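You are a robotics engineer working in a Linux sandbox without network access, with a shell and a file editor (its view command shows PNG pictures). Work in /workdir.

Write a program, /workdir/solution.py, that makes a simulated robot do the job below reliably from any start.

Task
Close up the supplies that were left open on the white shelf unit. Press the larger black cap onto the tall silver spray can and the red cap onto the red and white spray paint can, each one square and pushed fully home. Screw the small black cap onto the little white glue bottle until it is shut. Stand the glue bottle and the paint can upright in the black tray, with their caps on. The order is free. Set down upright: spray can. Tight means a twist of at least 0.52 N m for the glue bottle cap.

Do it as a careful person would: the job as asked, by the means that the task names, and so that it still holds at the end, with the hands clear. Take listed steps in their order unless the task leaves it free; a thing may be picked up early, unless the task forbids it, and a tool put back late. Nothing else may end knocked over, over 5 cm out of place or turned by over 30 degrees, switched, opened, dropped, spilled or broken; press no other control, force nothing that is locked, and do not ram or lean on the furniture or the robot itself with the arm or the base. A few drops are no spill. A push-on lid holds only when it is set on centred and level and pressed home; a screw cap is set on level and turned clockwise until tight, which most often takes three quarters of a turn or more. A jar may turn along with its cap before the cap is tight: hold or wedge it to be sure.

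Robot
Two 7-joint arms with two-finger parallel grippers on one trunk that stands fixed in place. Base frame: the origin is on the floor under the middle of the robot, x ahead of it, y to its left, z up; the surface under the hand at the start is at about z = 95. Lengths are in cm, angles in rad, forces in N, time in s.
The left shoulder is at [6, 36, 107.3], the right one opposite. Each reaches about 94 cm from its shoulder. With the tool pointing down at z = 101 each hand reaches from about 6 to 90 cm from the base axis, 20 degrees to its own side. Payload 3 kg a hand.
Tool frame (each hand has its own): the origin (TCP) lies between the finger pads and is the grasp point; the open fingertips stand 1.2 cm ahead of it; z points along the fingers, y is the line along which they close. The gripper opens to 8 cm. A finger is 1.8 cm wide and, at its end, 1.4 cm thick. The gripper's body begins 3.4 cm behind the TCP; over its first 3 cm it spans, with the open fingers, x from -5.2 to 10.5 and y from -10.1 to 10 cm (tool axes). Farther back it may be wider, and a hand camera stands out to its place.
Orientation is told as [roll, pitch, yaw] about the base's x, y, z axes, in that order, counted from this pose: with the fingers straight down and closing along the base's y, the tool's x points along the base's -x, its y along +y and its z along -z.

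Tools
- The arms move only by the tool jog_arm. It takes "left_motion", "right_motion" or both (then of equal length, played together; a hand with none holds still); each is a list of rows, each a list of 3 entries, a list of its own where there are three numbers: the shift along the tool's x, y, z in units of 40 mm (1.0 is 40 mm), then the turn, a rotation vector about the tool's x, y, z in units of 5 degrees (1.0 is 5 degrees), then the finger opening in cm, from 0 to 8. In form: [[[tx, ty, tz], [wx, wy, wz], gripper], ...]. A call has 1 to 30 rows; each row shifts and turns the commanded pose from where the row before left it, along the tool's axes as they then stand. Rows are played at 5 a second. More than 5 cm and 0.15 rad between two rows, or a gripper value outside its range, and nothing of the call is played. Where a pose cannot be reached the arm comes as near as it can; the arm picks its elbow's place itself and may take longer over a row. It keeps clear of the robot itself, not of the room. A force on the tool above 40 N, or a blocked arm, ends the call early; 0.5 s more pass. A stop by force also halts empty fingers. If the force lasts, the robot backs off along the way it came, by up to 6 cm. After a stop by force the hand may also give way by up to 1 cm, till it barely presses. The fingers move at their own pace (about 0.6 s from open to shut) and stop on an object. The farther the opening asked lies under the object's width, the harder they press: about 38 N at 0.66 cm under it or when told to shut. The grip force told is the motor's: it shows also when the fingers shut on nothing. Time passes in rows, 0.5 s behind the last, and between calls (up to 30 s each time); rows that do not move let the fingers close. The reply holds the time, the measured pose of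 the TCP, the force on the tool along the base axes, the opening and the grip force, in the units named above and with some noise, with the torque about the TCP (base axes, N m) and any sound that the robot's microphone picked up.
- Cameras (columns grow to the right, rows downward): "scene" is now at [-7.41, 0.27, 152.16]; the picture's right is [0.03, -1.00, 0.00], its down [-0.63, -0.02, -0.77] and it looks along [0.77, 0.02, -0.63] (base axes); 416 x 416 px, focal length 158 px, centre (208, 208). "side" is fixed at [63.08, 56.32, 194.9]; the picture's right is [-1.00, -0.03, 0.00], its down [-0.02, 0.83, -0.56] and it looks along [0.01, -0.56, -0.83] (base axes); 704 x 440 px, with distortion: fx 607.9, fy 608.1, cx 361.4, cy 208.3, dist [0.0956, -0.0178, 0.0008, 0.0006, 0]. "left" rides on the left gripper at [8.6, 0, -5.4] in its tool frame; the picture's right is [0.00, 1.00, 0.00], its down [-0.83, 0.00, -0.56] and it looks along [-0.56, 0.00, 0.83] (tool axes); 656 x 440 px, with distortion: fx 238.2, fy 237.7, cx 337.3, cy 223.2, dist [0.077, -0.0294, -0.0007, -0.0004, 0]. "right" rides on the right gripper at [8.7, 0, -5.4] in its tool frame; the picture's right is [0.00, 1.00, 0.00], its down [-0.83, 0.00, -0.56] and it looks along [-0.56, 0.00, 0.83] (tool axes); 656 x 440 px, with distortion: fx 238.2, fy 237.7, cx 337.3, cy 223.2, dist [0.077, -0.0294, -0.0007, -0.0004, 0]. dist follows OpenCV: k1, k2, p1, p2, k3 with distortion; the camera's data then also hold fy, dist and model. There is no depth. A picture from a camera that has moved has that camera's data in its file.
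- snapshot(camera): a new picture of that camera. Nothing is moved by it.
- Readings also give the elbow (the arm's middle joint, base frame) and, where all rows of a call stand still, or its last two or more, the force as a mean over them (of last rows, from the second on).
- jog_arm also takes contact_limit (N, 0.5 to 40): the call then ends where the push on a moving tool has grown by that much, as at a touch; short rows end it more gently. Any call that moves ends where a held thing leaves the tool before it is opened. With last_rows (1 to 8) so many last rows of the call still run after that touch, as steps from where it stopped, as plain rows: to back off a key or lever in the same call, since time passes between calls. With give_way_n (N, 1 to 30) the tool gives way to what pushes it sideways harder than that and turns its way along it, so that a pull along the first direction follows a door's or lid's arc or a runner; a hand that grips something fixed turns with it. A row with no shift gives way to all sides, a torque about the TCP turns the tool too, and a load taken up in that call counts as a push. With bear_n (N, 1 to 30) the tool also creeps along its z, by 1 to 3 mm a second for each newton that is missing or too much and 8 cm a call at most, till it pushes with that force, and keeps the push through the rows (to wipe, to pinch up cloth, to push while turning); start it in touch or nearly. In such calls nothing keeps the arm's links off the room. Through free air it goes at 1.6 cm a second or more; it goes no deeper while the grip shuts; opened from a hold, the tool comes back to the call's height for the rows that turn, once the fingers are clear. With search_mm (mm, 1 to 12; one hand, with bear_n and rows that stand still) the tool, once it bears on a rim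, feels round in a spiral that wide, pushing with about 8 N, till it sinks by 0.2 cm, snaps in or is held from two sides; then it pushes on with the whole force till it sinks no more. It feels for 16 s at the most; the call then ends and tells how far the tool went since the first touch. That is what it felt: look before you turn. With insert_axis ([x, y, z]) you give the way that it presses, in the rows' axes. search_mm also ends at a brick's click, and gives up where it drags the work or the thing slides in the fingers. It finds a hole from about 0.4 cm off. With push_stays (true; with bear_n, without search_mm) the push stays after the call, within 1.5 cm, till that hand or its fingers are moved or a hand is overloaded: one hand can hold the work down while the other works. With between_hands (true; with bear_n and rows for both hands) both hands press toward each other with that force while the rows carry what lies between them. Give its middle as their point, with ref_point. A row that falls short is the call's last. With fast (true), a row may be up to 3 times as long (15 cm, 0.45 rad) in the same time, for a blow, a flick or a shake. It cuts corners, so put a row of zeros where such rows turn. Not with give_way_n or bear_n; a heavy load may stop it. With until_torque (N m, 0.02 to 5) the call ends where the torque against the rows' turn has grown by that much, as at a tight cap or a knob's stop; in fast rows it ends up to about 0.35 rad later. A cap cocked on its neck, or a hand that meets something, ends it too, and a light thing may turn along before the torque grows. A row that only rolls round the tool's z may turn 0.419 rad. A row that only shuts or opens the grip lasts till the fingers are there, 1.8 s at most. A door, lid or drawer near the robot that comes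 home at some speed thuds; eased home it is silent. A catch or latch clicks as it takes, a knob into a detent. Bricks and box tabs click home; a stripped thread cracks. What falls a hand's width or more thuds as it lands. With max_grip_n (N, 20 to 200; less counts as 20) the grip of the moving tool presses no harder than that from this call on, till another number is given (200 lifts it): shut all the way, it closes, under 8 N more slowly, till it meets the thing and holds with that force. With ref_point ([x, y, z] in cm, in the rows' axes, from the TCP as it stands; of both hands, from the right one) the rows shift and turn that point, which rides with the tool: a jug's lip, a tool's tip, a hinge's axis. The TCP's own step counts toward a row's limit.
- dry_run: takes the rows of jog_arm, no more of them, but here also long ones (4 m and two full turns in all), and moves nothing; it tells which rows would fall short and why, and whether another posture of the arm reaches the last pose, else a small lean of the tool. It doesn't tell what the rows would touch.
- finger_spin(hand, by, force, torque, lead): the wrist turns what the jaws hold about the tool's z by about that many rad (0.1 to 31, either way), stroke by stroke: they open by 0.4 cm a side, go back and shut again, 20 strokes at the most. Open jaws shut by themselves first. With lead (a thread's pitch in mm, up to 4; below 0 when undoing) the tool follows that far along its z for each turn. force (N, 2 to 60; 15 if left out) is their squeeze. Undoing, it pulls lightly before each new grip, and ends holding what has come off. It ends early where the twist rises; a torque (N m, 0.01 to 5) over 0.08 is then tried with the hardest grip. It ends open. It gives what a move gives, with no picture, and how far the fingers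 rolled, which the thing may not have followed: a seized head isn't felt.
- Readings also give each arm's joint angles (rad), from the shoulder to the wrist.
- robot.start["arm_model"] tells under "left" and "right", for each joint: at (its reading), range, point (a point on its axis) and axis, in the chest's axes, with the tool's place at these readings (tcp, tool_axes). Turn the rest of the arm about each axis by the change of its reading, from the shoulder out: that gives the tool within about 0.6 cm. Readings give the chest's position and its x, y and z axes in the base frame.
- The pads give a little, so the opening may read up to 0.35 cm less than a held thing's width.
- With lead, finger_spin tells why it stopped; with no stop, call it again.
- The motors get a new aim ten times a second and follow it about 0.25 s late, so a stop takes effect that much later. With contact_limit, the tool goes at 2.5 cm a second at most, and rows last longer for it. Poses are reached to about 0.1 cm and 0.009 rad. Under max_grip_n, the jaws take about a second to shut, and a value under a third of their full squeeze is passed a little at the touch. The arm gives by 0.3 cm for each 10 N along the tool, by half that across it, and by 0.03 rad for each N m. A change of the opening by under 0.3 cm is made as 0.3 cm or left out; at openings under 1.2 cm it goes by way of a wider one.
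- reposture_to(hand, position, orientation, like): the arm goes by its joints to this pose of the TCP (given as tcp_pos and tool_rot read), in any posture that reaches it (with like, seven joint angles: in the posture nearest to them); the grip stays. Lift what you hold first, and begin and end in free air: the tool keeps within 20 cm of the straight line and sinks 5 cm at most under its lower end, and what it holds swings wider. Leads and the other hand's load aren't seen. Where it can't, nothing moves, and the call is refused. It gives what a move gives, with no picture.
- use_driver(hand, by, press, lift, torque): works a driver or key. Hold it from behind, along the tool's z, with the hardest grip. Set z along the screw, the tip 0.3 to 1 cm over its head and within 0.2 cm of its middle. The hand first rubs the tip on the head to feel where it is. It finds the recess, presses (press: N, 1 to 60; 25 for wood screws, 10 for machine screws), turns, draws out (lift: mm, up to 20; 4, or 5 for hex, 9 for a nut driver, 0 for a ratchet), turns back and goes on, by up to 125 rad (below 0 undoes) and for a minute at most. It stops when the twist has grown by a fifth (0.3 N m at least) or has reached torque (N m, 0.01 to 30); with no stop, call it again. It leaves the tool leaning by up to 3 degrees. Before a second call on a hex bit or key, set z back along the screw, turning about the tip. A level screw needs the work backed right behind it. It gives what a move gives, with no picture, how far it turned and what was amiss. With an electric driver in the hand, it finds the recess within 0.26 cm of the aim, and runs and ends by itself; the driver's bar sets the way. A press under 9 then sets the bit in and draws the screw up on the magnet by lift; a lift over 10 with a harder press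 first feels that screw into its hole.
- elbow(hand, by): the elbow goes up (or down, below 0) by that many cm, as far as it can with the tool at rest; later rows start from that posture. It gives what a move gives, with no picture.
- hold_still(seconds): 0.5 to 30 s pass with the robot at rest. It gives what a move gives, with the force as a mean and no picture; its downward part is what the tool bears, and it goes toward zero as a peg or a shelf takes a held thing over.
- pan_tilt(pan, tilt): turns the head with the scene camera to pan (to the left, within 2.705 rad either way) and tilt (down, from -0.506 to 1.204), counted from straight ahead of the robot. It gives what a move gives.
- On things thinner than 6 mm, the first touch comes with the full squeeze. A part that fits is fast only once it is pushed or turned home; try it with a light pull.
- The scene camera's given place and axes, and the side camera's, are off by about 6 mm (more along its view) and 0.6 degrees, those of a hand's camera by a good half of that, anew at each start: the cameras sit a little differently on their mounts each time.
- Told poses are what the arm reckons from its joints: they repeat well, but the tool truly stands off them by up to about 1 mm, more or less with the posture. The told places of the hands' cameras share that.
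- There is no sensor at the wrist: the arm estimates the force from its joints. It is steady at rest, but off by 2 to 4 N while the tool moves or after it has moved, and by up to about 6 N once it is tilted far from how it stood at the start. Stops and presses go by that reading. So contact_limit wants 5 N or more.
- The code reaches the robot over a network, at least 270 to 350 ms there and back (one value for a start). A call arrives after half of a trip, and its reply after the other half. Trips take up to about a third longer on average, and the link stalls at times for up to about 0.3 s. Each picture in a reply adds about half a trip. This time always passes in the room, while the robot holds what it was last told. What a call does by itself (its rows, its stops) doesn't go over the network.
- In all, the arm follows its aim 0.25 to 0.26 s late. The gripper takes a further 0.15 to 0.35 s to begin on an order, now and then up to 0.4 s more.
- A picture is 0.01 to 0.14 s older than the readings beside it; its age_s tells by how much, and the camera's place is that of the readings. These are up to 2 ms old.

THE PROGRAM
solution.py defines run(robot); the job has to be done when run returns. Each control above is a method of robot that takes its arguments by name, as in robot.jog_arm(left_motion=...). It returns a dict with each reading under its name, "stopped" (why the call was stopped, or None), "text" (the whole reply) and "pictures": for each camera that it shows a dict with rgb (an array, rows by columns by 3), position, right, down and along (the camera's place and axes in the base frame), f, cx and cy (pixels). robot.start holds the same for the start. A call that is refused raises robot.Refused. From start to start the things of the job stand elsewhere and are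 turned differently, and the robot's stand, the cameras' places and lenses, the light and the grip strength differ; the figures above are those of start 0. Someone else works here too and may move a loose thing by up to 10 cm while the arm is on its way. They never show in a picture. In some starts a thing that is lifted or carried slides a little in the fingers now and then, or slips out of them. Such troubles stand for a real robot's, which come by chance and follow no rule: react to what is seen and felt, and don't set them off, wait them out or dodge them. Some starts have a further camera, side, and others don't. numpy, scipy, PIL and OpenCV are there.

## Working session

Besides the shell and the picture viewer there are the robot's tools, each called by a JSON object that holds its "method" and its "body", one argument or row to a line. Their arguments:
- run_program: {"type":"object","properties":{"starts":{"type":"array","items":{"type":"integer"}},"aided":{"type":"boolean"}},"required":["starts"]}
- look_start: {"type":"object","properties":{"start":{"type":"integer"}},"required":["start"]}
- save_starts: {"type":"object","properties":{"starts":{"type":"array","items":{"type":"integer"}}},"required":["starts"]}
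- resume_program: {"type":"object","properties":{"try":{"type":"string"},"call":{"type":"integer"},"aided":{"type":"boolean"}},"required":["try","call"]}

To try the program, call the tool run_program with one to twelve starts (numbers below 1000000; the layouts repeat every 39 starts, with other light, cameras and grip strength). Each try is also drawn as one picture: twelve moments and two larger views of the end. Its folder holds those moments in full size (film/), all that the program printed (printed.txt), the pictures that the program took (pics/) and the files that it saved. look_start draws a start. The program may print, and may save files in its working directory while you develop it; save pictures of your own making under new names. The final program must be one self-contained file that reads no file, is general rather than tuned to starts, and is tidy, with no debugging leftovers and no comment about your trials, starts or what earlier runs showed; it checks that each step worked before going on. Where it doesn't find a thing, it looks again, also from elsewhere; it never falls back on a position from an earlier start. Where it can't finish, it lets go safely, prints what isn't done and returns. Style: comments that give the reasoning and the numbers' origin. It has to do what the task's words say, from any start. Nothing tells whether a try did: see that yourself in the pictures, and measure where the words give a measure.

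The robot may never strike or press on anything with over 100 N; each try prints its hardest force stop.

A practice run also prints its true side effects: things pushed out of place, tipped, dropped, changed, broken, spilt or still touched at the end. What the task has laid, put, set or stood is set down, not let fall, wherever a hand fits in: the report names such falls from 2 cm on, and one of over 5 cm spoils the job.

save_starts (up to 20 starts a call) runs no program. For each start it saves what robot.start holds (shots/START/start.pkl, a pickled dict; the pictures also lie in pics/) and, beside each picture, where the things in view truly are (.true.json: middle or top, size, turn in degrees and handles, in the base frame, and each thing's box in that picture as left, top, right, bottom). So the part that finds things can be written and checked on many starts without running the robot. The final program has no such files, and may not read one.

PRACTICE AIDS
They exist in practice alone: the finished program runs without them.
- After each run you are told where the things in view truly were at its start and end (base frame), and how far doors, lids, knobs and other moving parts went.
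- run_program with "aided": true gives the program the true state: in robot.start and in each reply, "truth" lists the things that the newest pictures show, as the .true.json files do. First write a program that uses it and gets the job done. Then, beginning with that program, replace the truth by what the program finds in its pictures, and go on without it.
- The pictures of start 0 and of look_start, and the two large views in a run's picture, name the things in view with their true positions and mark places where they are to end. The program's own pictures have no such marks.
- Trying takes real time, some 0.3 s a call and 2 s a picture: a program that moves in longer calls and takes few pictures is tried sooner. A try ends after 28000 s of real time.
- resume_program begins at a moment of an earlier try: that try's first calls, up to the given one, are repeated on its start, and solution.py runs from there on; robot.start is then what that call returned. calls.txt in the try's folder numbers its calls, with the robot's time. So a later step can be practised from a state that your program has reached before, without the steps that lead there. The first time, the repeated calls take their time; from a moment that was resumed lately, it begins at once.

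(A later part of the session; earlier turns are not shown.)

{"method": "run_program", "body": {
  "starts": [5,7,10,12,6,3],
  "aided": true
}}

```text
start 5: the program ran to its end; ended at 635 s after 283 calls; force stops 0; side effects: none; picture: runs/021_start5/film.png
truly, at the start (base frame, cm): hair spray can middle [66.8, 12.9, 108.1], turned 144.0 degrees; spray can middle [57.1, 1.2, 103.9], turned -49.0 degrees; glue bottle middle [68.3, -3.3, 100.3], turned -179.0 degrees; black tray middle [87.8, -5.8, 98.5], turned 128.0 degrees; hair spray button middle [66.8, 12.9, 122.5], slid to -0.0 (shut 0.0, open 0.4); lid middle [47.1, 7.5, 97.6], turned -45.0 degrees; hair spray cap middle [61.9, 22.3, 97.2], turned -45.0 degrees
truly, at the end (base frame, cm): hair spray can middle [66.8, 12.9, 108.2], turned 144.0 degrees; spray can middle [80.7, -8.7, 104.3], turned -64.0 degrees; glue bottle middle [82.4, -16.7, 100.7], turned -34.0 degrees; black tray middle [87.8, -5.8, 98.5], turned 128.0 degrees; hanging socket bar middle [52.7, 75.3, 124.5], turned -105.0 degrees; delta printer plug middle [49.9, 76.0, 115.9], turned -105.0 degrees
truly, parts that move: hair spray button slides from 0 (shut) to 4 (open) mm: -0 at the start, -0 to -0 on the way, -0 at the end
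Looking again: the silver can is not where it was
Done.

start 7: the program ran to its end; ended at 117 s after 38 calls; force stops 0; side effects: none; picture: runs/021_start7/film.png
truly, at the start (base frame, cm): hair spray can middle [62.4, 17.7, 108.1], turned -55.0 degrees; spray can middle [71.3, -23.6, 103.9], turned 28.0 degrees; glue bottle middle [59.7, -28.0, 100.3], turned 122.0 degrees; black tray middle [90.2, 0.2, 98.5], turned -74.0 degrees; hair spray button middle [62.4, 17.7, 122.5], slid to -0.0 (shut 0.0, open 0.4); lid middle [42.4, -4.2, 97.6], turned -45.0 degrees; hair spray cap middle [57.2, 10.7, 97.2], turned -45.0 degrees
truly, at the end (base frame, cm): hair spray can middle [62.4, 17.7, 108.1], turned -55.0 degrees; spray can middle [71.3, -23.6, 103.9], turned 28.0 degrees; glue bottle middle [59.7, -28.0, 100.3], turned 122.0 degrees; black tray middle [90.2, 0.2, 98.5], turned -74.0 degrees; hair spray cap middle [57.6, -4.9, 97.2], turned -57.0 degrees; lid middle [42.4, -4.2, 97.6], turned -45.0 degrees; glue bottle cap middle [49.4, -16.9, 95.8], turned -45.0 degrees; hair spray button middle [62.4, 17.7, 122.5], slid to -0.0 (shut 0.0, open 0.4); hanging socket bar middle [52.7, 75.3, 124.5], turned -105.0 degrees; delta printer plug middle [49.9, 76.0, 115.9], turned -105.0 degrees
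truly, parts that move: hair spray button slides from 0 (shut) to 4 (open) mm: -0 at the start, -0 to -0 on the way, -0 at the end
^^^^^^^^^^^^^^^^^^^
  File "solution.py", line 1853, in _tumble
    w=self.world; t=w.things[n]
                    ~~~~~~~~^^^
KeyError: 'black cap'

start 10: the program ran to its end; ended at 203 s after 81 calls; force stops 0; side effects: none; picture: runs/021_start10/film.png
truly, at the start (base frame, cm): hair spray can middle [59.3, 21.8, 108.1], turned 135.0 degrees; spray can middle [58.0, -9.8, 103.9], turned 152.0 degrees; glue bottle middle [59.9, -28.9, 100.3], turned 131.0 degrees; black tray middle [79.6, 5.8, 98.5], turned 126.0 degrees; hair spray button middle [59.3, 21.9, 122.5], slid to -0.0 (shut 0.0, open 0.4); hair spray cap middle [50.7, 17.2, 97.2], turned -45.0 degrees; lid middle [35.9, 2.3, 97.6], turned -45.0 degrees
truly, at the end (base frame, cm): hair spray can middle [59.3, 21.8, 108.1], turned 135.0 degrees; spray can middle [58.0, -9.8, 103.9], turned 152.0 degrees; glue bottle middle [59.9, -28.9, 100.3], turned 131.0 degrees; black tray middle [79.6, 5.8, 98.5], turned 126.0 degrees; hanging socket bar middle [52.7, 75.3, 124.5], turned -105.0 degrees; hair spray button middle [59.3, 21.9, 122.5], slid to -0.0 (shut 0.0, open 0.4)
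truly, parts that move: hair spray button slides from 0 (shut) to 4 (open) mm: -0 at the start, -0 to -0 on the way, -0 at the end
Not done: the black cap is not on; the red cap is not on; the glue cap is not on; the glue cap is not tight; the glue bottle does not stand in the tray; the paint can does not stand in the tray

start 12: the program ran to its end; ended at 792 s after 336 calls; force stops 0; side effects: none; picture: runs/021_start12/film.png
truly, at the start (base frame, cm): hair spray can middle [66.0, 29.8, 108.1], turned 44.0 degrees; spray can middle [66.4, 11.5, 103.9], turned 72.0 degrees; glue bottle middle [75.9, -25.9, 100.3], turned -154.0 degrees; black tray middle [90.7, -4.0, 98.5], turned 151.0 degrees; hair spray button middle [66.0, 29.8, 122.5], slid to -0.0 (shut 0.0, open 0.4); glue bottle cap middle [51.9, -7.5, 95.8], turned -45.0 degrees; lid middle [44.8, 5.2, 97.6], turned -45.0 degrees; hair spray cap middle [59.7, 20.1, 97.2], turned -45.0 degrees
truly, at the end (base frame, cm): hair spray can middle [66.0, 29.8, 108.1], turned 44.0 degrees; spray can middle [87.6, -4.8, 104.3], turned 90.0 degrees; glue bottle middle [89.1, -12.4, 100.7], turned -34.0 degrees; black tray middle [90.6, -4.0, 98.5], turned 151.0 degrees; hanging socket bar middle [52.7, 75.3, 124.5], turned -105.0 degrees; delta printer plug middle [49.9, 76.0, 115.9], turned -105.0 degrees; hair spray cap middle [66.0, 29.8, 123.0], turned 15.0 degrees; hair spray button middle [66.0, 29.8, 122.5], slid to -0.0 (shut 0.0, open 0.4)
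truly, parts that move: hair spray button slides from 0 (shut) to 4 (open) mm: -0 at the start, -0 to -0 on the way, -0 at the end
Looking again: the glue bottle is not where it was
Looking again: there is no free way to the bottle for the second hand
Done.

start 6: the program ran to its end; ended at 966 s after 411 calls; force stops 0; side effects: none; picture: runs/021_start6/film.png
truly, at the start (base frame, cm): hair spray can middle [60.9, 6.2, 108.1], turned 104.0 degrees; spray can middle [75.2, -14.6, 103.9], turned 21.0 degrees; glue bottle middle [72.4, -24.6, 100.3], turned 54.0 degrees; black tray middle [89.8, 1.3, 98.5], turned 54.0 degrees; hair spray button middle [60.9, 6.2, 122.5], slid to -0.0 (shut 0.0, open 0.4); hair spray cap middle [58.4, 16.5, 97.2], turned -45.0 degrees; lid middle [43.6, 1.7, 97.6], turned -45.0 degrees
truly, at the end (base frame, cm): hair spray can middle [60.9, 6.2, 108.1], turned 104.0 degrees; spray can middle [84.7, 2.4, 104.3], turned 50.0 degrees; glue bottle middle [84.0, 11.9, 100.7], turned -135.0 degrees; black tray middle [89.8, 1.3, 98.5], turned 54.0 degrees; hanging socket bar middle [59.8, 75.3, 124.5], turned -105.0 degrees
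truly, parts that move: hair spray button slides from 0 (shut) to 4 (open) mm: -0 at the start, -0 to -0 on the way, -0 at the end; scrap crusher front roller turns from 0 (shut) to 360 (open) degrees: -0 at the start, -0 to -0 on the way, -0 at the end; scrap crusher rear roller turns from 0 (shut) to 360 (open) degrees: -0 at the start, -0 to -0 on the way, -0 at the end
Looking again: stopped (right hand): the held thing left the tool; the commanded pose is now the measured one
Looking again: the red cap has left the right hand
Looking again: the black cap is not where it was
Done.

start 3: the program ran to its end; ended at 932 s after 423 calls; force stops 0; side effects: none; picture: runs/021_start3/film.png
truly, at the start (base frame, cm): hair spray can middle [52.0, 9.7, 108.1], turned 57.0 degrees; spray can middle [36.1, -3.5, 103.9], turned 117.0 degrees; glue bottle middle [69.6, -33.7, 100.3], turned -150.0 degrees; black tray middle [78.6, 2.6, 98.5], turned -32.0 degrees; hair spray button middle [52.0, 9.7, 122.5], slid to -0.0 (shut 0.0, open 0.4); glue bottle cap middle [51.1, -8.3, 95.8], turned -45.0 degrees; lid middle [44.1, 4.5, 97.6], turned -45.0 degrees
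truly, at the end (base frame, cm): hair spray can middle [52.0, 9.7, 108.1], turned 57.0 degrees; spray can middle [36.1, -3.5, 103.9], turned 117.0 degrees; glue bottle middle [69.6, -33.7, 100.3], turned -150.0 degrees; black tray middle [78.6, 2.6, 98.5], turned -32.0 degrees
truly, parts that move: hair spray button slides from 0 (shut) to 4 (open) mm: -0 at the start, -0 to -0 on the way, -0 at the end
Looking again: the red cap is the other way round
solution.py:1808: RuntimeWarning: invalid value encountered in arccos
  return f"err{_r((t.foot+t.axes[:,2]*h/2-T['centre'])*10,1)}mm tilt{np.degrees(np.arccos(min(1,t.axes[2,2]))):.1f}/{T['tilt']}"+('' if T.get('at')==_N[0] else ' (old)')
solution.py:1808: RuntimeWarning: invalid value encountered in arccos
  return f"err{_r((t.foot+t.axes[:,2]*h/2-T['centre'])*10,1)}mm tilt{np.degrees(np.arccos(min(1,t.axes[2,2]))):.1f}/{T['tilt']}"+('' if T.get('at')==_N[0] else ' (old)')
solution.py:1808: RuntimeWarning: invalid value encountered in arccos
  return f"err{_r((t.foot+t.axes[:,2]*h/2-T['centre'])*10,1)}mm tilt{np.degrees(np.arccos(min(1,t.axes[2,2]))):.1f}/{T['tilt']}"+('' if T.get('at')==_N[0] else ' (old)')
solution.py:1808: RuntimeWarning: invalid value encountered in arccos
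  return f"err{_r((t.foot+t.axes[:,2]*h/2-T['centre'])*10,1)}mm tilt{np.degrees(np.arccos(min(1,t.axes[2,2]))):.1f}/{T['tilt']}"+('' if T.get('at')==_N[0] else ' (old)')
Looking again: stopped in row 2 (left hand): the force on the tool changed by as much as was asked; the commanded pose now lies on the row's line, as far along as the tool got
Looking again: stopped in row 2 (left hand): the force on the tool changed by as much as was asked; the commanded pose now lies on the row's line, as far along as the tool got
Looking again: stopped in row 2 (left hand): the force on the tool changed by as much as was asked; the commanded pose now lies on the row's line, as far along as the tool got
Looking again: stopped in row 2 (left hand): the force on the tool changed by as much as was asked; the commanded pose now lies on the row's line, as far along as the tool got
Looking again: stopped in row 2 (left hand): the force on the tool changed by as much as was asked; the commanded pose now lies on the row's line, as far along as the tool got
Looking again: stopped in row 2 (left hand): the force on the tool changed by as much as was asked; the commanded pose now lies on the row's line, as far along as the tool got
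Looking again: stopped in row 2 (left hand): the force on the tool changed by as much as was asked; the commanded pose now lies on the row's line, as far along as the tool got
Not done: the black cap is not on; the red cap is not on; the glue cap is not on; the glue cap is not tight; the glue bottle does not stand in the tray; the paint can does not stand in the tray
```

```bash
cd /workdir && ls && wc -l src/*.py
```

```text
build.sh
cam.py
dev
e.py
ehelp.py
explib.py
kin.py
lib.py
mont.py
pics
runs
shots
snaps.py
solution.py
src
src_ctx4_backup
start0
truth.py
v
    49 src/a_head.py
   122 src/b_arm.py
   217 src/c_shapes.py
   338 src/d_vision.py
    37 src/dev_fault.py
    77 src/dev_log.py
    17 src/dev_x1.py
     8 src/dev_x2.py
   213 src/e_plan.py
   267 src/f_world.py
   109 src/g_body.py
   451 src/h_job.py
  1905 total
```

```bash
cd /workdir && cat src/a_head.py src/b_arm.py src/c_shapes.py
```

```text
"""Cap two spray cans and a glue bottle, then stand the bottle and the paint can in the tray.

The program has four layers: a model of the arms, vision that fits known shapes to the
pictures, a planner that keeps the arms clear of what was seen, and the job itself.
Lengths are in cm, forces in N and angles in rad unless a name or comment says degrees.
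"""
import contextlib
import functools
import heapq
import itertools
import warnings
from collections import namedtuple

import cv2
import numpy as np
from scipy.ndimage import maximum_filter
from scipy.spatial.distance import cdist
from scipy.spatial.transform import Rotation

UP = np.array([0.0, 0.0, 1.0])
TOP = 95.0                  # height of the shelf unit's top, from the task
TOP_SIZE = (127, 64)        # its length and depth, measured in the pictures
HANDS = ("left", "right")


def unit(v):
    return v / (np.linalg.norm(v, axis=-1, keepdims=True) + 1e-9)


def about_z(angle):
    c, s = np.cos(angle), np.sin(angle)
    o = 0 * c
    return np.stack([c, -s, o, s, c, o, o, o, o + 1], -1).reshape(np.shape(c) + (3, 3))


def about_y(angle):
    c, s = np.cos(angle), np.sin(angle)
    o = 0 * c
    return np.stack([c, o, s, o, o + 1, o, -s, o, c], -1).reshape(np.shape(c) + (3, 3))


def turned(rotation_vector):
    return Rotation.from_rotvec(rotation_vector).as_matrix()


def turn_of(matrix):
    return Rotation.from_matrix(matrix).as_rotvec()


# ---------------------------------------------------------------------------------------------
# The arms
# ---------------------------------------------------------------------------------------------

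# Link lengths, as robot.start["arm_model"] gives them: shoulder to elbow, elbow to wrist and
# wrist to TCP, each in its own link's axes. The left arm's joints 1, 3, 5 and 7 count backwards.
UPPER_ARM = np.array([8.25, 0.0, 31.6])
FOREARM = np.array([-8.25, 0.0, 38.4])
WRIST = np.array([-8.8, 0.0, 20.7])
ARM_LENGTH = np.linalg.norm(UPPER_ARM) + np.linalg.norm(FOREARM)
SHOULDER = {"left": np.array([6.0, 36.0, 107.3]), "right": np.array([6.0, -36.0, 107.3])}
JOINT_SIGN = {"left": np.array([-1.0, 1, -1, 1, -1, 1, -1]), "right": np.ones(7)}
JOINT_LOW = np.array([-2.862, -1.728, -2.862, 0.105, -2.862, -0.576, -3.648])
JOINT_HIGH = np.array([2.862, 1.728, 2.862, 3.037, 2.862, 3.124, 2.077])
FINGERS_DOWN = np.diag([-1.0, 1.0, -1.0])     # the tool's axes at roll = pitch = yaw = 0

# The gripper as balls (x, y, z, radius) in the tool's axes, after the sizes in the task.
GRIPPER_BALLS = np.array(
    [(x, y, -4.5, 1.15) for x in (-1.0, 1.0) for y in np.linspace(-9.2, 9.2, 9)]      # palm
    + [(0.0, y, -8.4, 2.6) for y in np.linspace(-7.9, 7.9, 5)]                        # body
    + [(-3.5, 0.0, -6.4, 2.4)]                                                        # its box
    + [(0.0, 0.0, z, 4.8) for z in (-14.0, -18.0, -22.0)]                             # flange
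    + [(0.0, y, -13.0, 2.8) for y in (-7.0, 7.0)]                                     # plug
    + [(4.4, 0.0, -8.8, 1.3), (6.6, 0.0, -7.7, 1.3), (9.2, 0.0, -6.4, 2.2)])          # camera
# One finger; y counts from the face of its pad.
FINGER_BALLS = np.array([(0.0, 0.7, 0.3, 1.15), (0.0, 1.3, -1.2, 1.3), (0.0, 1.5, -2.6, 1.4)])
# The forearm in the axes of its last link; it bulges to one side, taken here as both.
FOREARM_BALLS = np.array(
    [(0.0, 0.0, 0.0, 6.2), (0.0, 0.0, -22.0, 6.3), (0.0, 0.0, -30.0, 6.3)]
    + [(0.0, s * y, z, r) for s in (-1, 1) for y, z, r in ((7.0, 0.0, 6.0), (7.5, -8.5, 4.5), (5.5, -16.0, 5.0))])


def tool_axes(heading, lean):
    """Axes of a tool whose jaws close level. Its camera lies behind it along `heading`;
    a positive lean tips the fingers ahead, a negative one back, under the camera."""
    return about_z(heading) @ about_y(-np.asarray(lean, float)) @ FINGERS_DOWN


def links(hand, q):
    """Place and axes of the TCP, and the inner points of the arm, for any array of postures."""
    q = np.asarray(q) * JOINT_SIGN[hand]
    r1 = about_z(q[..., 0])
    r3 = r1 @ about_y(q[..., 1]) @ about_z(q[..., 2])
    r4 = r3 @ about_y(q[..., 3])
    r5 = r4 @ about_z(q[..., 4])
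    r6 = r5 @ about_y(q[..., 5])
    elbow = SHOULDER[hand] + r3 @ UPPER_ARM
    wrist = elbow + r4 @ FOREARM
    joint_axes = [r1[..., 2], r1[..., 1], r3[..., 2], r3[..., 1], r5[..., 2], r5[..., 1], r6[..., 2]]
    return dict(tcp=wrist + r6 @ WRIST, axes=r6 @ about_z(q[..., 6]), elbow=elbow, wrist=wrist,
                forearm=r5, joint_axes=np.stack(joint_axes, -2))


def slack(q):
    """How far the joint nearest to one of its stops is from it."""
    return np.minimum(q - JOINT_LOW, JOINT_HIGH - q).min(-1)


def postures(hand, tcp, axes, step=0.06):
    """All postures that put the tool there, in closed form for each angle of the last joint."""
    q7 = np.arange(JOINT_LOW[6], JOINT_HIGH[6], step) * JOINT_SIGN[hand][6]
    r6 = axes @ about_z(-q7)
    span = tcp - r6 @ WRIST - SHOULDER[hand]
    a, b = np.linalg.norm(UPPER_ARM), np.linalg.norm(FOREARM)
    straight = np.arccos(UPPER_ARM @ FOREARM / (a * b))
    with np.errstate(invalid="ignore"):
        q4 = straight + np.arccos(((span * span).sum(1) - a * a - b * b) / (2 * a * b))
        span4 = about_y(-q4) @ UPPER_ARM + FOREARM
        span6 = np.einsum("nji,nj->ni", r6, span)
        spread = np.arccos(span4[:, 2] / np.hypot(span6[:, 0], span6[:, 2]))
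    found = []
    for side in (1, -1):
        q6 = (np.arctan2(-span6[:, 0], span6[:, 2]) + side * spread + 1.5) % (2 * np.pi) - 1.5
        span5 = np.einsum("nij,nj->ni", about_y(q6), span6)
        q5 = np.arctan2(span5[:, 1], -span5[:, 0])
        r3 = r6 @ about_y(-q6) @ about_z(-q5) @ about_y(-q4)
        for s in (1, -1):
            found.append(np.stack([np.arctan2(s * r3[:, 1, 2], s * r3[:, 0, 2]),
                                   s * np.arccos(np.clip(r3[:, 2, 2], -1, 1)),
                                   np.arctan2(s * r3[:, 2, 1], -s * r3[:, 2, 0]), q4, q5, q6, q7], 1))
    q = np.concatenate(found) * JOINT_SIGN[hand]
    return q[slack(q) > 0.05]


def follow(hand, q, tcp, axes, steps=4):
    """Move postures toward tool poses by the least joint motion, as jog_arm does.
    Returns the postures and whether each one got there."""
    q = np.array(q, float)
    for _ in range(steps + 1):
        arm = links(hand, q)
        pivots = np.stack([arm["elbow"] * 0 + SHOULDER[hand]] * 3 + [arm["elbow"]] + [arm["wrist"]] * 2
                          + [arm["tcp"]], -2)
        spin = arm["joint_axes"] * JOINT_SIGN[hand][:, None]
        # 30 cm of shift weigh as much as 1 rad of turn.
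        jacobian = np.concatenate([np.cross(spin, arm["tcp"][..., None, :] - pivots) / 30, spin], -1)
        twist = 0.5 * np.cross(arm["axes"], axes, axis=-2).sum(-1)
        miss = np.concatenate([(tcp - arm["tcp"]) / 30, twist], -1)
        normal = jacobian.swapaxes(-1, -2) @ jacobian + 1e-4 * np.eye(6)
        change = (jacobian @ np.linalg.solve(normal, miss[..., None]))[..., 0]
        q += change / np.maximum(1, abs(change).max(-1, keepdims=True) / 0.4)
    return q, np.linalg.norm(miss, axis=-1) < 0.004


def gripper_balls(opening):
    fingers = [(FINGER_BALLS + [0, opening / 2, 0, 0]) * [1, side, 1, 1] for side in (1, -1)]
    return np.concatenate(fingers + [GRIPPER_BALLS])


def placed(balls, origin, axes):
    """Balls given in a frame, for any array of such frames, in base axes."""
    centres = balls[:, :3] @ axes.swapaxes(-1, -2) + origin[..., None, :]
    return np.concatenate([centres, np.broadcast_to(balls[:, 3:], centres.shape[:-1] + (1,))], -1)


def arm_balls(hand, arm):
    """Balls that cover the arm from the shoulder to the wrist."""
    share = np.array([0.0, 0.35, 0.7, 1.0])[:, None]
    upper = SHOULDER[hand] + share * (arm["elbow"] - SHOULDER[hand])[..., None, :]
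    upper = np.concatenate([upper, np.full(upper.shape[:-1] + (1,), 9.0)], -1)
    return np.concatenate([placed(FOREARM_BALLS, arm["wrist"], arm["forearm"]), upper], -2)


# ---------------------------------------------------------------------------------------------
# The things
# ---------------------------------------------------------------------------------------------

def corner(a, b):
    """Distance from a right-angled corner, given the distances from its two faces."""
    return np.where((a > 0) & (b > 0), np.sqrt(a * a + b * b), np.maximum(a, b))


class Turned:
    """A round shape. Each row of its profile, from the foot up, gives a radius, a height, whether
    that ring shows as a line, and the colour of the surface from there to the next row."""

    def __init__(self, *profile):
        self.profile = profile
        self.r, self.h = np.array([row[:2] for row in profile], float).T
        self.radius, self.height = self.r.max(), self.h.max()
        # Outward normal (radial, axial) of the foot and of each band of the surface.
        self.normals = np.r_[[[0.0, -1.0]], unit(np.stack([np.diff(self.h), -np.diff(self.r)], 1))]

    def topped(self, cap, seat):
        """This shape with `cap` on it, the cap's rim at the height `seat`."""
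        below = [row for row in self.profile if row[1] < seat - 0.05]
        neck = (np.interp(seat, self.h, self.r), seat, False, None)
        return Turned(*below, neck, *[(r, h + seat, line, colour) for r, h, line, colour in cap.profile])

    def frame(self, foot, axes, eye):
        """For each foot: axes toward the eye, across and up the shape, and the eye's place in them."""
        to_eye = eye - foot
        up = np.broadcast_to(axes[..., 2], to_eye.shape)
        height = (to_eye * up).sum(-1, keepdims=True)
        level = to_eye - height * up + 1e-4 * axes[..., 0]
        toward = unit(level)
        frame = np.stack([toward, np.cross(up, toward), up], -2).astype(np.float32)
        return frame, np.linalg.norm(level, axis=-1, keepdims=True), height

    def outline(self, foot, axes, eye, pitch):
        """Points about `pitch` apart on the lines that the eye sees of the shape standing at each
        foot: its rings and its flanks. Gives the points, their tangents and which of them count."""
        frame, away, above = self.frame(foot, axes, eye)
        points, tangents, shown = [], [], []
        for k, (r, h, line, _) in enumerate(self.profile[:-1]):
            count = 4 * int(np.ceil(np.pi * max(r, 1.5) / pitch / 2))
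            angle = (np.arange(count) + 0.5) * 2 * np.pi / count
            c, s = np.cos(angle), np.sin(angle)
            lower, upper = (nr * (away * c - r) + nh * (above - h) > 0 for nr, nh in self.normals[k:k + 2])
            points.append(np.stack([r * c, r * s, h + 0 * c], -1))
            tangents.append(np.stack([-s, c, 0 * c], -1))
            # A ring without a line of its own shows only where the surface turns away from the eye.
            shown.append((lower | upper) if line else (lower ^ upper))
            nr, nh = self.normals[k + 1]
            dr, dh = self.r[k + 1] - r, self.h[k + 1] - h
            if nr > 0.2 and dh > 0.4 * pitch:
                c = (r * nr - (above - h) * nh) / (away * nr)
                count = int(np.ceil(min(dh / pitch, 25)))
                share = np.tile((np.arange(count) + 0.5) / count, 2)
                s = np.sqrt(np.maximum(1 - c * c, 0)) * np.repeat([1, -1], count)
                radius, o = r + share * dr, 0 * s
                points.append(np.stack([radius * c, radius * s, h + share * dh + o], -1))
                tangents.append(unit(np.stack([dr * c + o, dr * s, dh + o], -1)))
                shown.append(s != 0)
        points, tangents = (np.concatenate([np.broadcast_to(a, m.shape + (3,)) for a, m in zip(parts, shown)],
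                                           -2, dtype=np.float32) @ frame for parts in (points, tangents))
        return points + foot[..., None, :].astype(np.float32), tangents, np.concatenate(shown, -1)

    def patches(self, foot, axes, eye):
        """Points on the coloured surfaces, their colours, and how large each patch looks."""
        frame, away, above = self.frame(foot, axes, eye)
        rows = [(k, share, angle) for k, row in enumerate(self.profile[:-1]) if row[3]
                for share in (0.3, 0.7) for angle in (-2.2, -0.7, 0.0, 0.7, 2.2)]
        k, share, angle = (np.array(column) for column in zip(*rows))
        dr, dh = np.diff(self.r)[k], np.diff(self.h)[k]
        r, h = self.r[k] + share * dr, self.h[k] + share * dh
        facing = dh * (away * np.cos(angle) - r) - dr * (above - h)
        points = np.stack([r * np.cos(angle), r * np.sin(angle), h], -1).astype(np.float32) @ frame
        return points + foot[..., None, :], [self.profile[i][3] for i in k], np.maximum(facing, 0) * r

    def distance(self, local):
        """From points in the shape's own axes to the cylinder that just holds it."""
        x, y, z = np.moveaxis(local, -1, 0)
        return corner(np.sqrt(x * x + y * y) - self.radius, abs(z - self.height / 2) - self.height / 2)

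    def hides(self, foot, axes, points, eye):
        """Which of the points lie behind the shape, as seen from the eye."""
        start, way = (points - foot) @ axes, (eye - points) @ axes
        a = (way[:, :2] ** 2).sum(1) + 1e-6
        middle = -(start[:, :2] * way[:, :2]).sum(1) / a
        half = np.sqrt(np.maximum(middle ** 2 + (self.radius ** 2 - (start[:, :2] ** 2).sum(1)) / a, 0))
        ends = np.sort((np.array([0, self.height]) - start[:, 2:]) / (way[:, 2:] + 1e-6), 1)
        first = np.maximum(np.maximum(middle - half, ends[:, 0]), 0)
        last = np.minimum(np.minimum(middle + half, ends[:, 1]), 1)
        t = first[:, None] + (last - first)[:, None] * np.linspace(0.04, 0.96, 12)
        inside = start[:, None] + t[..., None] * way[:, None]
        depth = np.interp(inside[..., 2], self.h, self.r) - np.hypot(inside[..., 0], inside[..., 1])
        return (last - first > 0.003) & (depth.max(1) > 0.04)


class Tub:
    """The tray: an open box with a lip and rounded corners, its long side along its own y."""
    half = np.array([10.05, 15.55])     # to the outside of the lip
    inner = np.array([8.5, 14.0])     # to the inside of the walls, at the floor
    height, floor, radius = 7.0, 0.4, 18.0

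    def outline(self, foot, axes, eye, pitch):
        points, tangents = [], []
        for k in (0, 1):
            along = np.arange(2.0 - self.half[k], self.half[k] - 1.9, 2 * pitch)    # short of the corners
            for side in (1, -1):
                points.append(np.outer(along, np.eye(3)[k]) + side * self.half[1 - k] * np.eye(3)[1 - k])
                tangents.append(np.tile(np.eye(3)[k], (len(along), 1)))
        points, tangents = np.concatenate(points) + (self.height - 0.2) * UP, np.concatenate(tangents)
        points = points @ axes.swapaxes(-1, -2) + foot[..., None, :]
        tangents = np.broadcast_to(tangents @ axes.swapaxes(-1, -2), points.shape)
        return points, tangents, np.ones(points.shape[:-1], bool)

    def patches(self, foot, axes, eye):
        grid = np.array([(x, y, self.height) for x in np.linspace(-8, 8, 4) for y in np.linspace(-13.5, 13.5, 5)])
        points = grid @ axes.swapaxes(-1, -2) + foot[..., None, :]
        return points, ["black"] * len(grid), np.ones(points.shape[:-1])

    def distance(self, local):
        """From points in the tray's own axes to its walls or its floor."""
        x, y, z = abs(local[..., 0]), abs(local[..., 1]), local[..., 2]
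        outside = corner(x - self.half[0], y - self.half[1])
        wall = np.maximum(outside, np.minimum(self.inner[0] - x, self.inner[1] - y))
        return np.minimum(corner(wall, z - self.height), corner(outside, z - self.floor))

    def hides(self, foot, axes, points, eye):
        """A point under the lip is hidden if the line of sight passes through a wall."""
        start, way = (points - foot) @ axes, (eye - points) @ axes
        reach = np.clip((self.height - 0.3 - start[:, 2]) / np.maximum(way[:, 2], 1e-6), 0, 1)
        path = start[:, None] + (reach[:, None] * np.linspace(0, 1, 10))[..., None] * way[:, None]
        within = (abs(path[..., :2]) < self.half - 0.6).all(-1)
        return within.any(1) & ~within.all(1)


# Profiles measured in close pictures from the hand cameras, to about 0.5 mm.
HAIR_CAN = Turned((2.8, 0, True, "silver"), (2.8, 23.95, True, "silver"), (1.95, 25.95, True, None),
                  (0.6, 26.3, False, None), (0.88, 26.8, True, "white"), (0.88, 28.1, False, "white"),
                  (0, 28.15, False, None))
HAIR_CAP = Turned((2.82, 0, True, "black"), (2.82, 3.95, False, None), (2.55, 4.38, True, "black"),
                  (0, 4.4, False, None))
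PAINT_CAN = Turned((3.3, 0, False, None), (3.3, 0.35, True, "red"), (3.3, 2.0, False, "white"),
                   (3.28, 14.45, True, "silver"), (2.65, 15.65, False, None), (1.9, 16.25, False, None),
                   (1.4, 16.5, False, None), (0.8, 16.52, False, None), (0.8, 17.8, False, "white"),
                   (0, 17.9, False, None))
PAINT_CAP = Turned((3.2, 0, True, "red"), (3.2, 4.7, False, None), (2.9, 5.12, False, "red"),
                   (0, 5.15, False, None))
BOTTLE = Turned((2.1, 0, True, "white"), (2.1, 7.0, False, "white"), (1.87, 8.85, True, "black"),
                (1.62, 9.2, True, "white"), (1.57, 10.68, False, None), (1.45, 10.7, True, None),
                (0, 10.71, False, None))
BOTTLE_CAP = Turned((1.88, 0, True, "black"), (1.88, 1.6, True, "black"), (0, 1.62, False, None))
TRAY = Tub()


def standoff(shape, axes):
    """From the point that a resting shape has under its middle to its foot."""
    axis = axes[:, 2]
    return (shape.radius * np.hypot(*axis[:2]) + shape.height / 2 * abs(axis[2])) * UP - shape.height / 2 * axis


class Thing:
    """A shape with the place of its foot's middle and its axes. A fit gives it a `match`, the share
    of its outline and colour that was confirmed, and `shown`, in how many whole views' worth it was seen."""

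    def __init__(self, name, shape, foot=(0, 0, 0), axes=np.eye(3)):
        self.name, self.shape, self.foot, self.axes = name, shape, np.array(foot, float), axes
        self.match = self.shown = 0.0

    def at(self, foot, axes=None):
        return Thing(self.name, self.shape, foot, self.axes if axes is None else axes)

    def on(self, spot, axes):
        """A copy that rests on that spot."""
        return self.at(spot + standoff(self.shape, axes), axes)

    def flipped(self):
        return self.on(self.spot, self.axes * [-1, 1, -1])

    @property
    def spot(self):
        return self.foot - standoff(self.shape, self.axes)

    @property
    def middle(self):
        return self.foot + self.axes[:, 2] * self.shape.height / 2

    @property
    def tilt(self):
        """0 if it is upright, a quarter turn if it lies, half a turn if it is upside down."""
        return np.arccos(np.round(self.axes[2, 2]))

    @property
    def lies(self):
        return abs(self.axes[2, 2]) < 0.5

    @property
    def merit(self):
        return self.match * self.shown / (self.shown + 1)


def within(thing, tray):
    return (abs((thing.spot - tray.foot) @ tray.axes)[:2] < TRAY.inner).all()


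def overlap(first, second):
    """Whether two resting things would have to be in each other. A black cap counts as that all
    over the black tray, whose floor would pass for it."""
    if first.shape is TRAY:
        first, second = second, first
    local = (first.spot + 1.5 * UP - second.foot) @ second.axes
    if second.shape is TRAY:
        black = first.shape in (HAIR_CAP, BOTTLE_CAP)
        return (abs(local[:2]) < TRAY.half - 1).all() and (black or second.shape.distance(local + 2 * UP) < 1)
    return second.shape.distance(local) < first.shape.radius - 1
```

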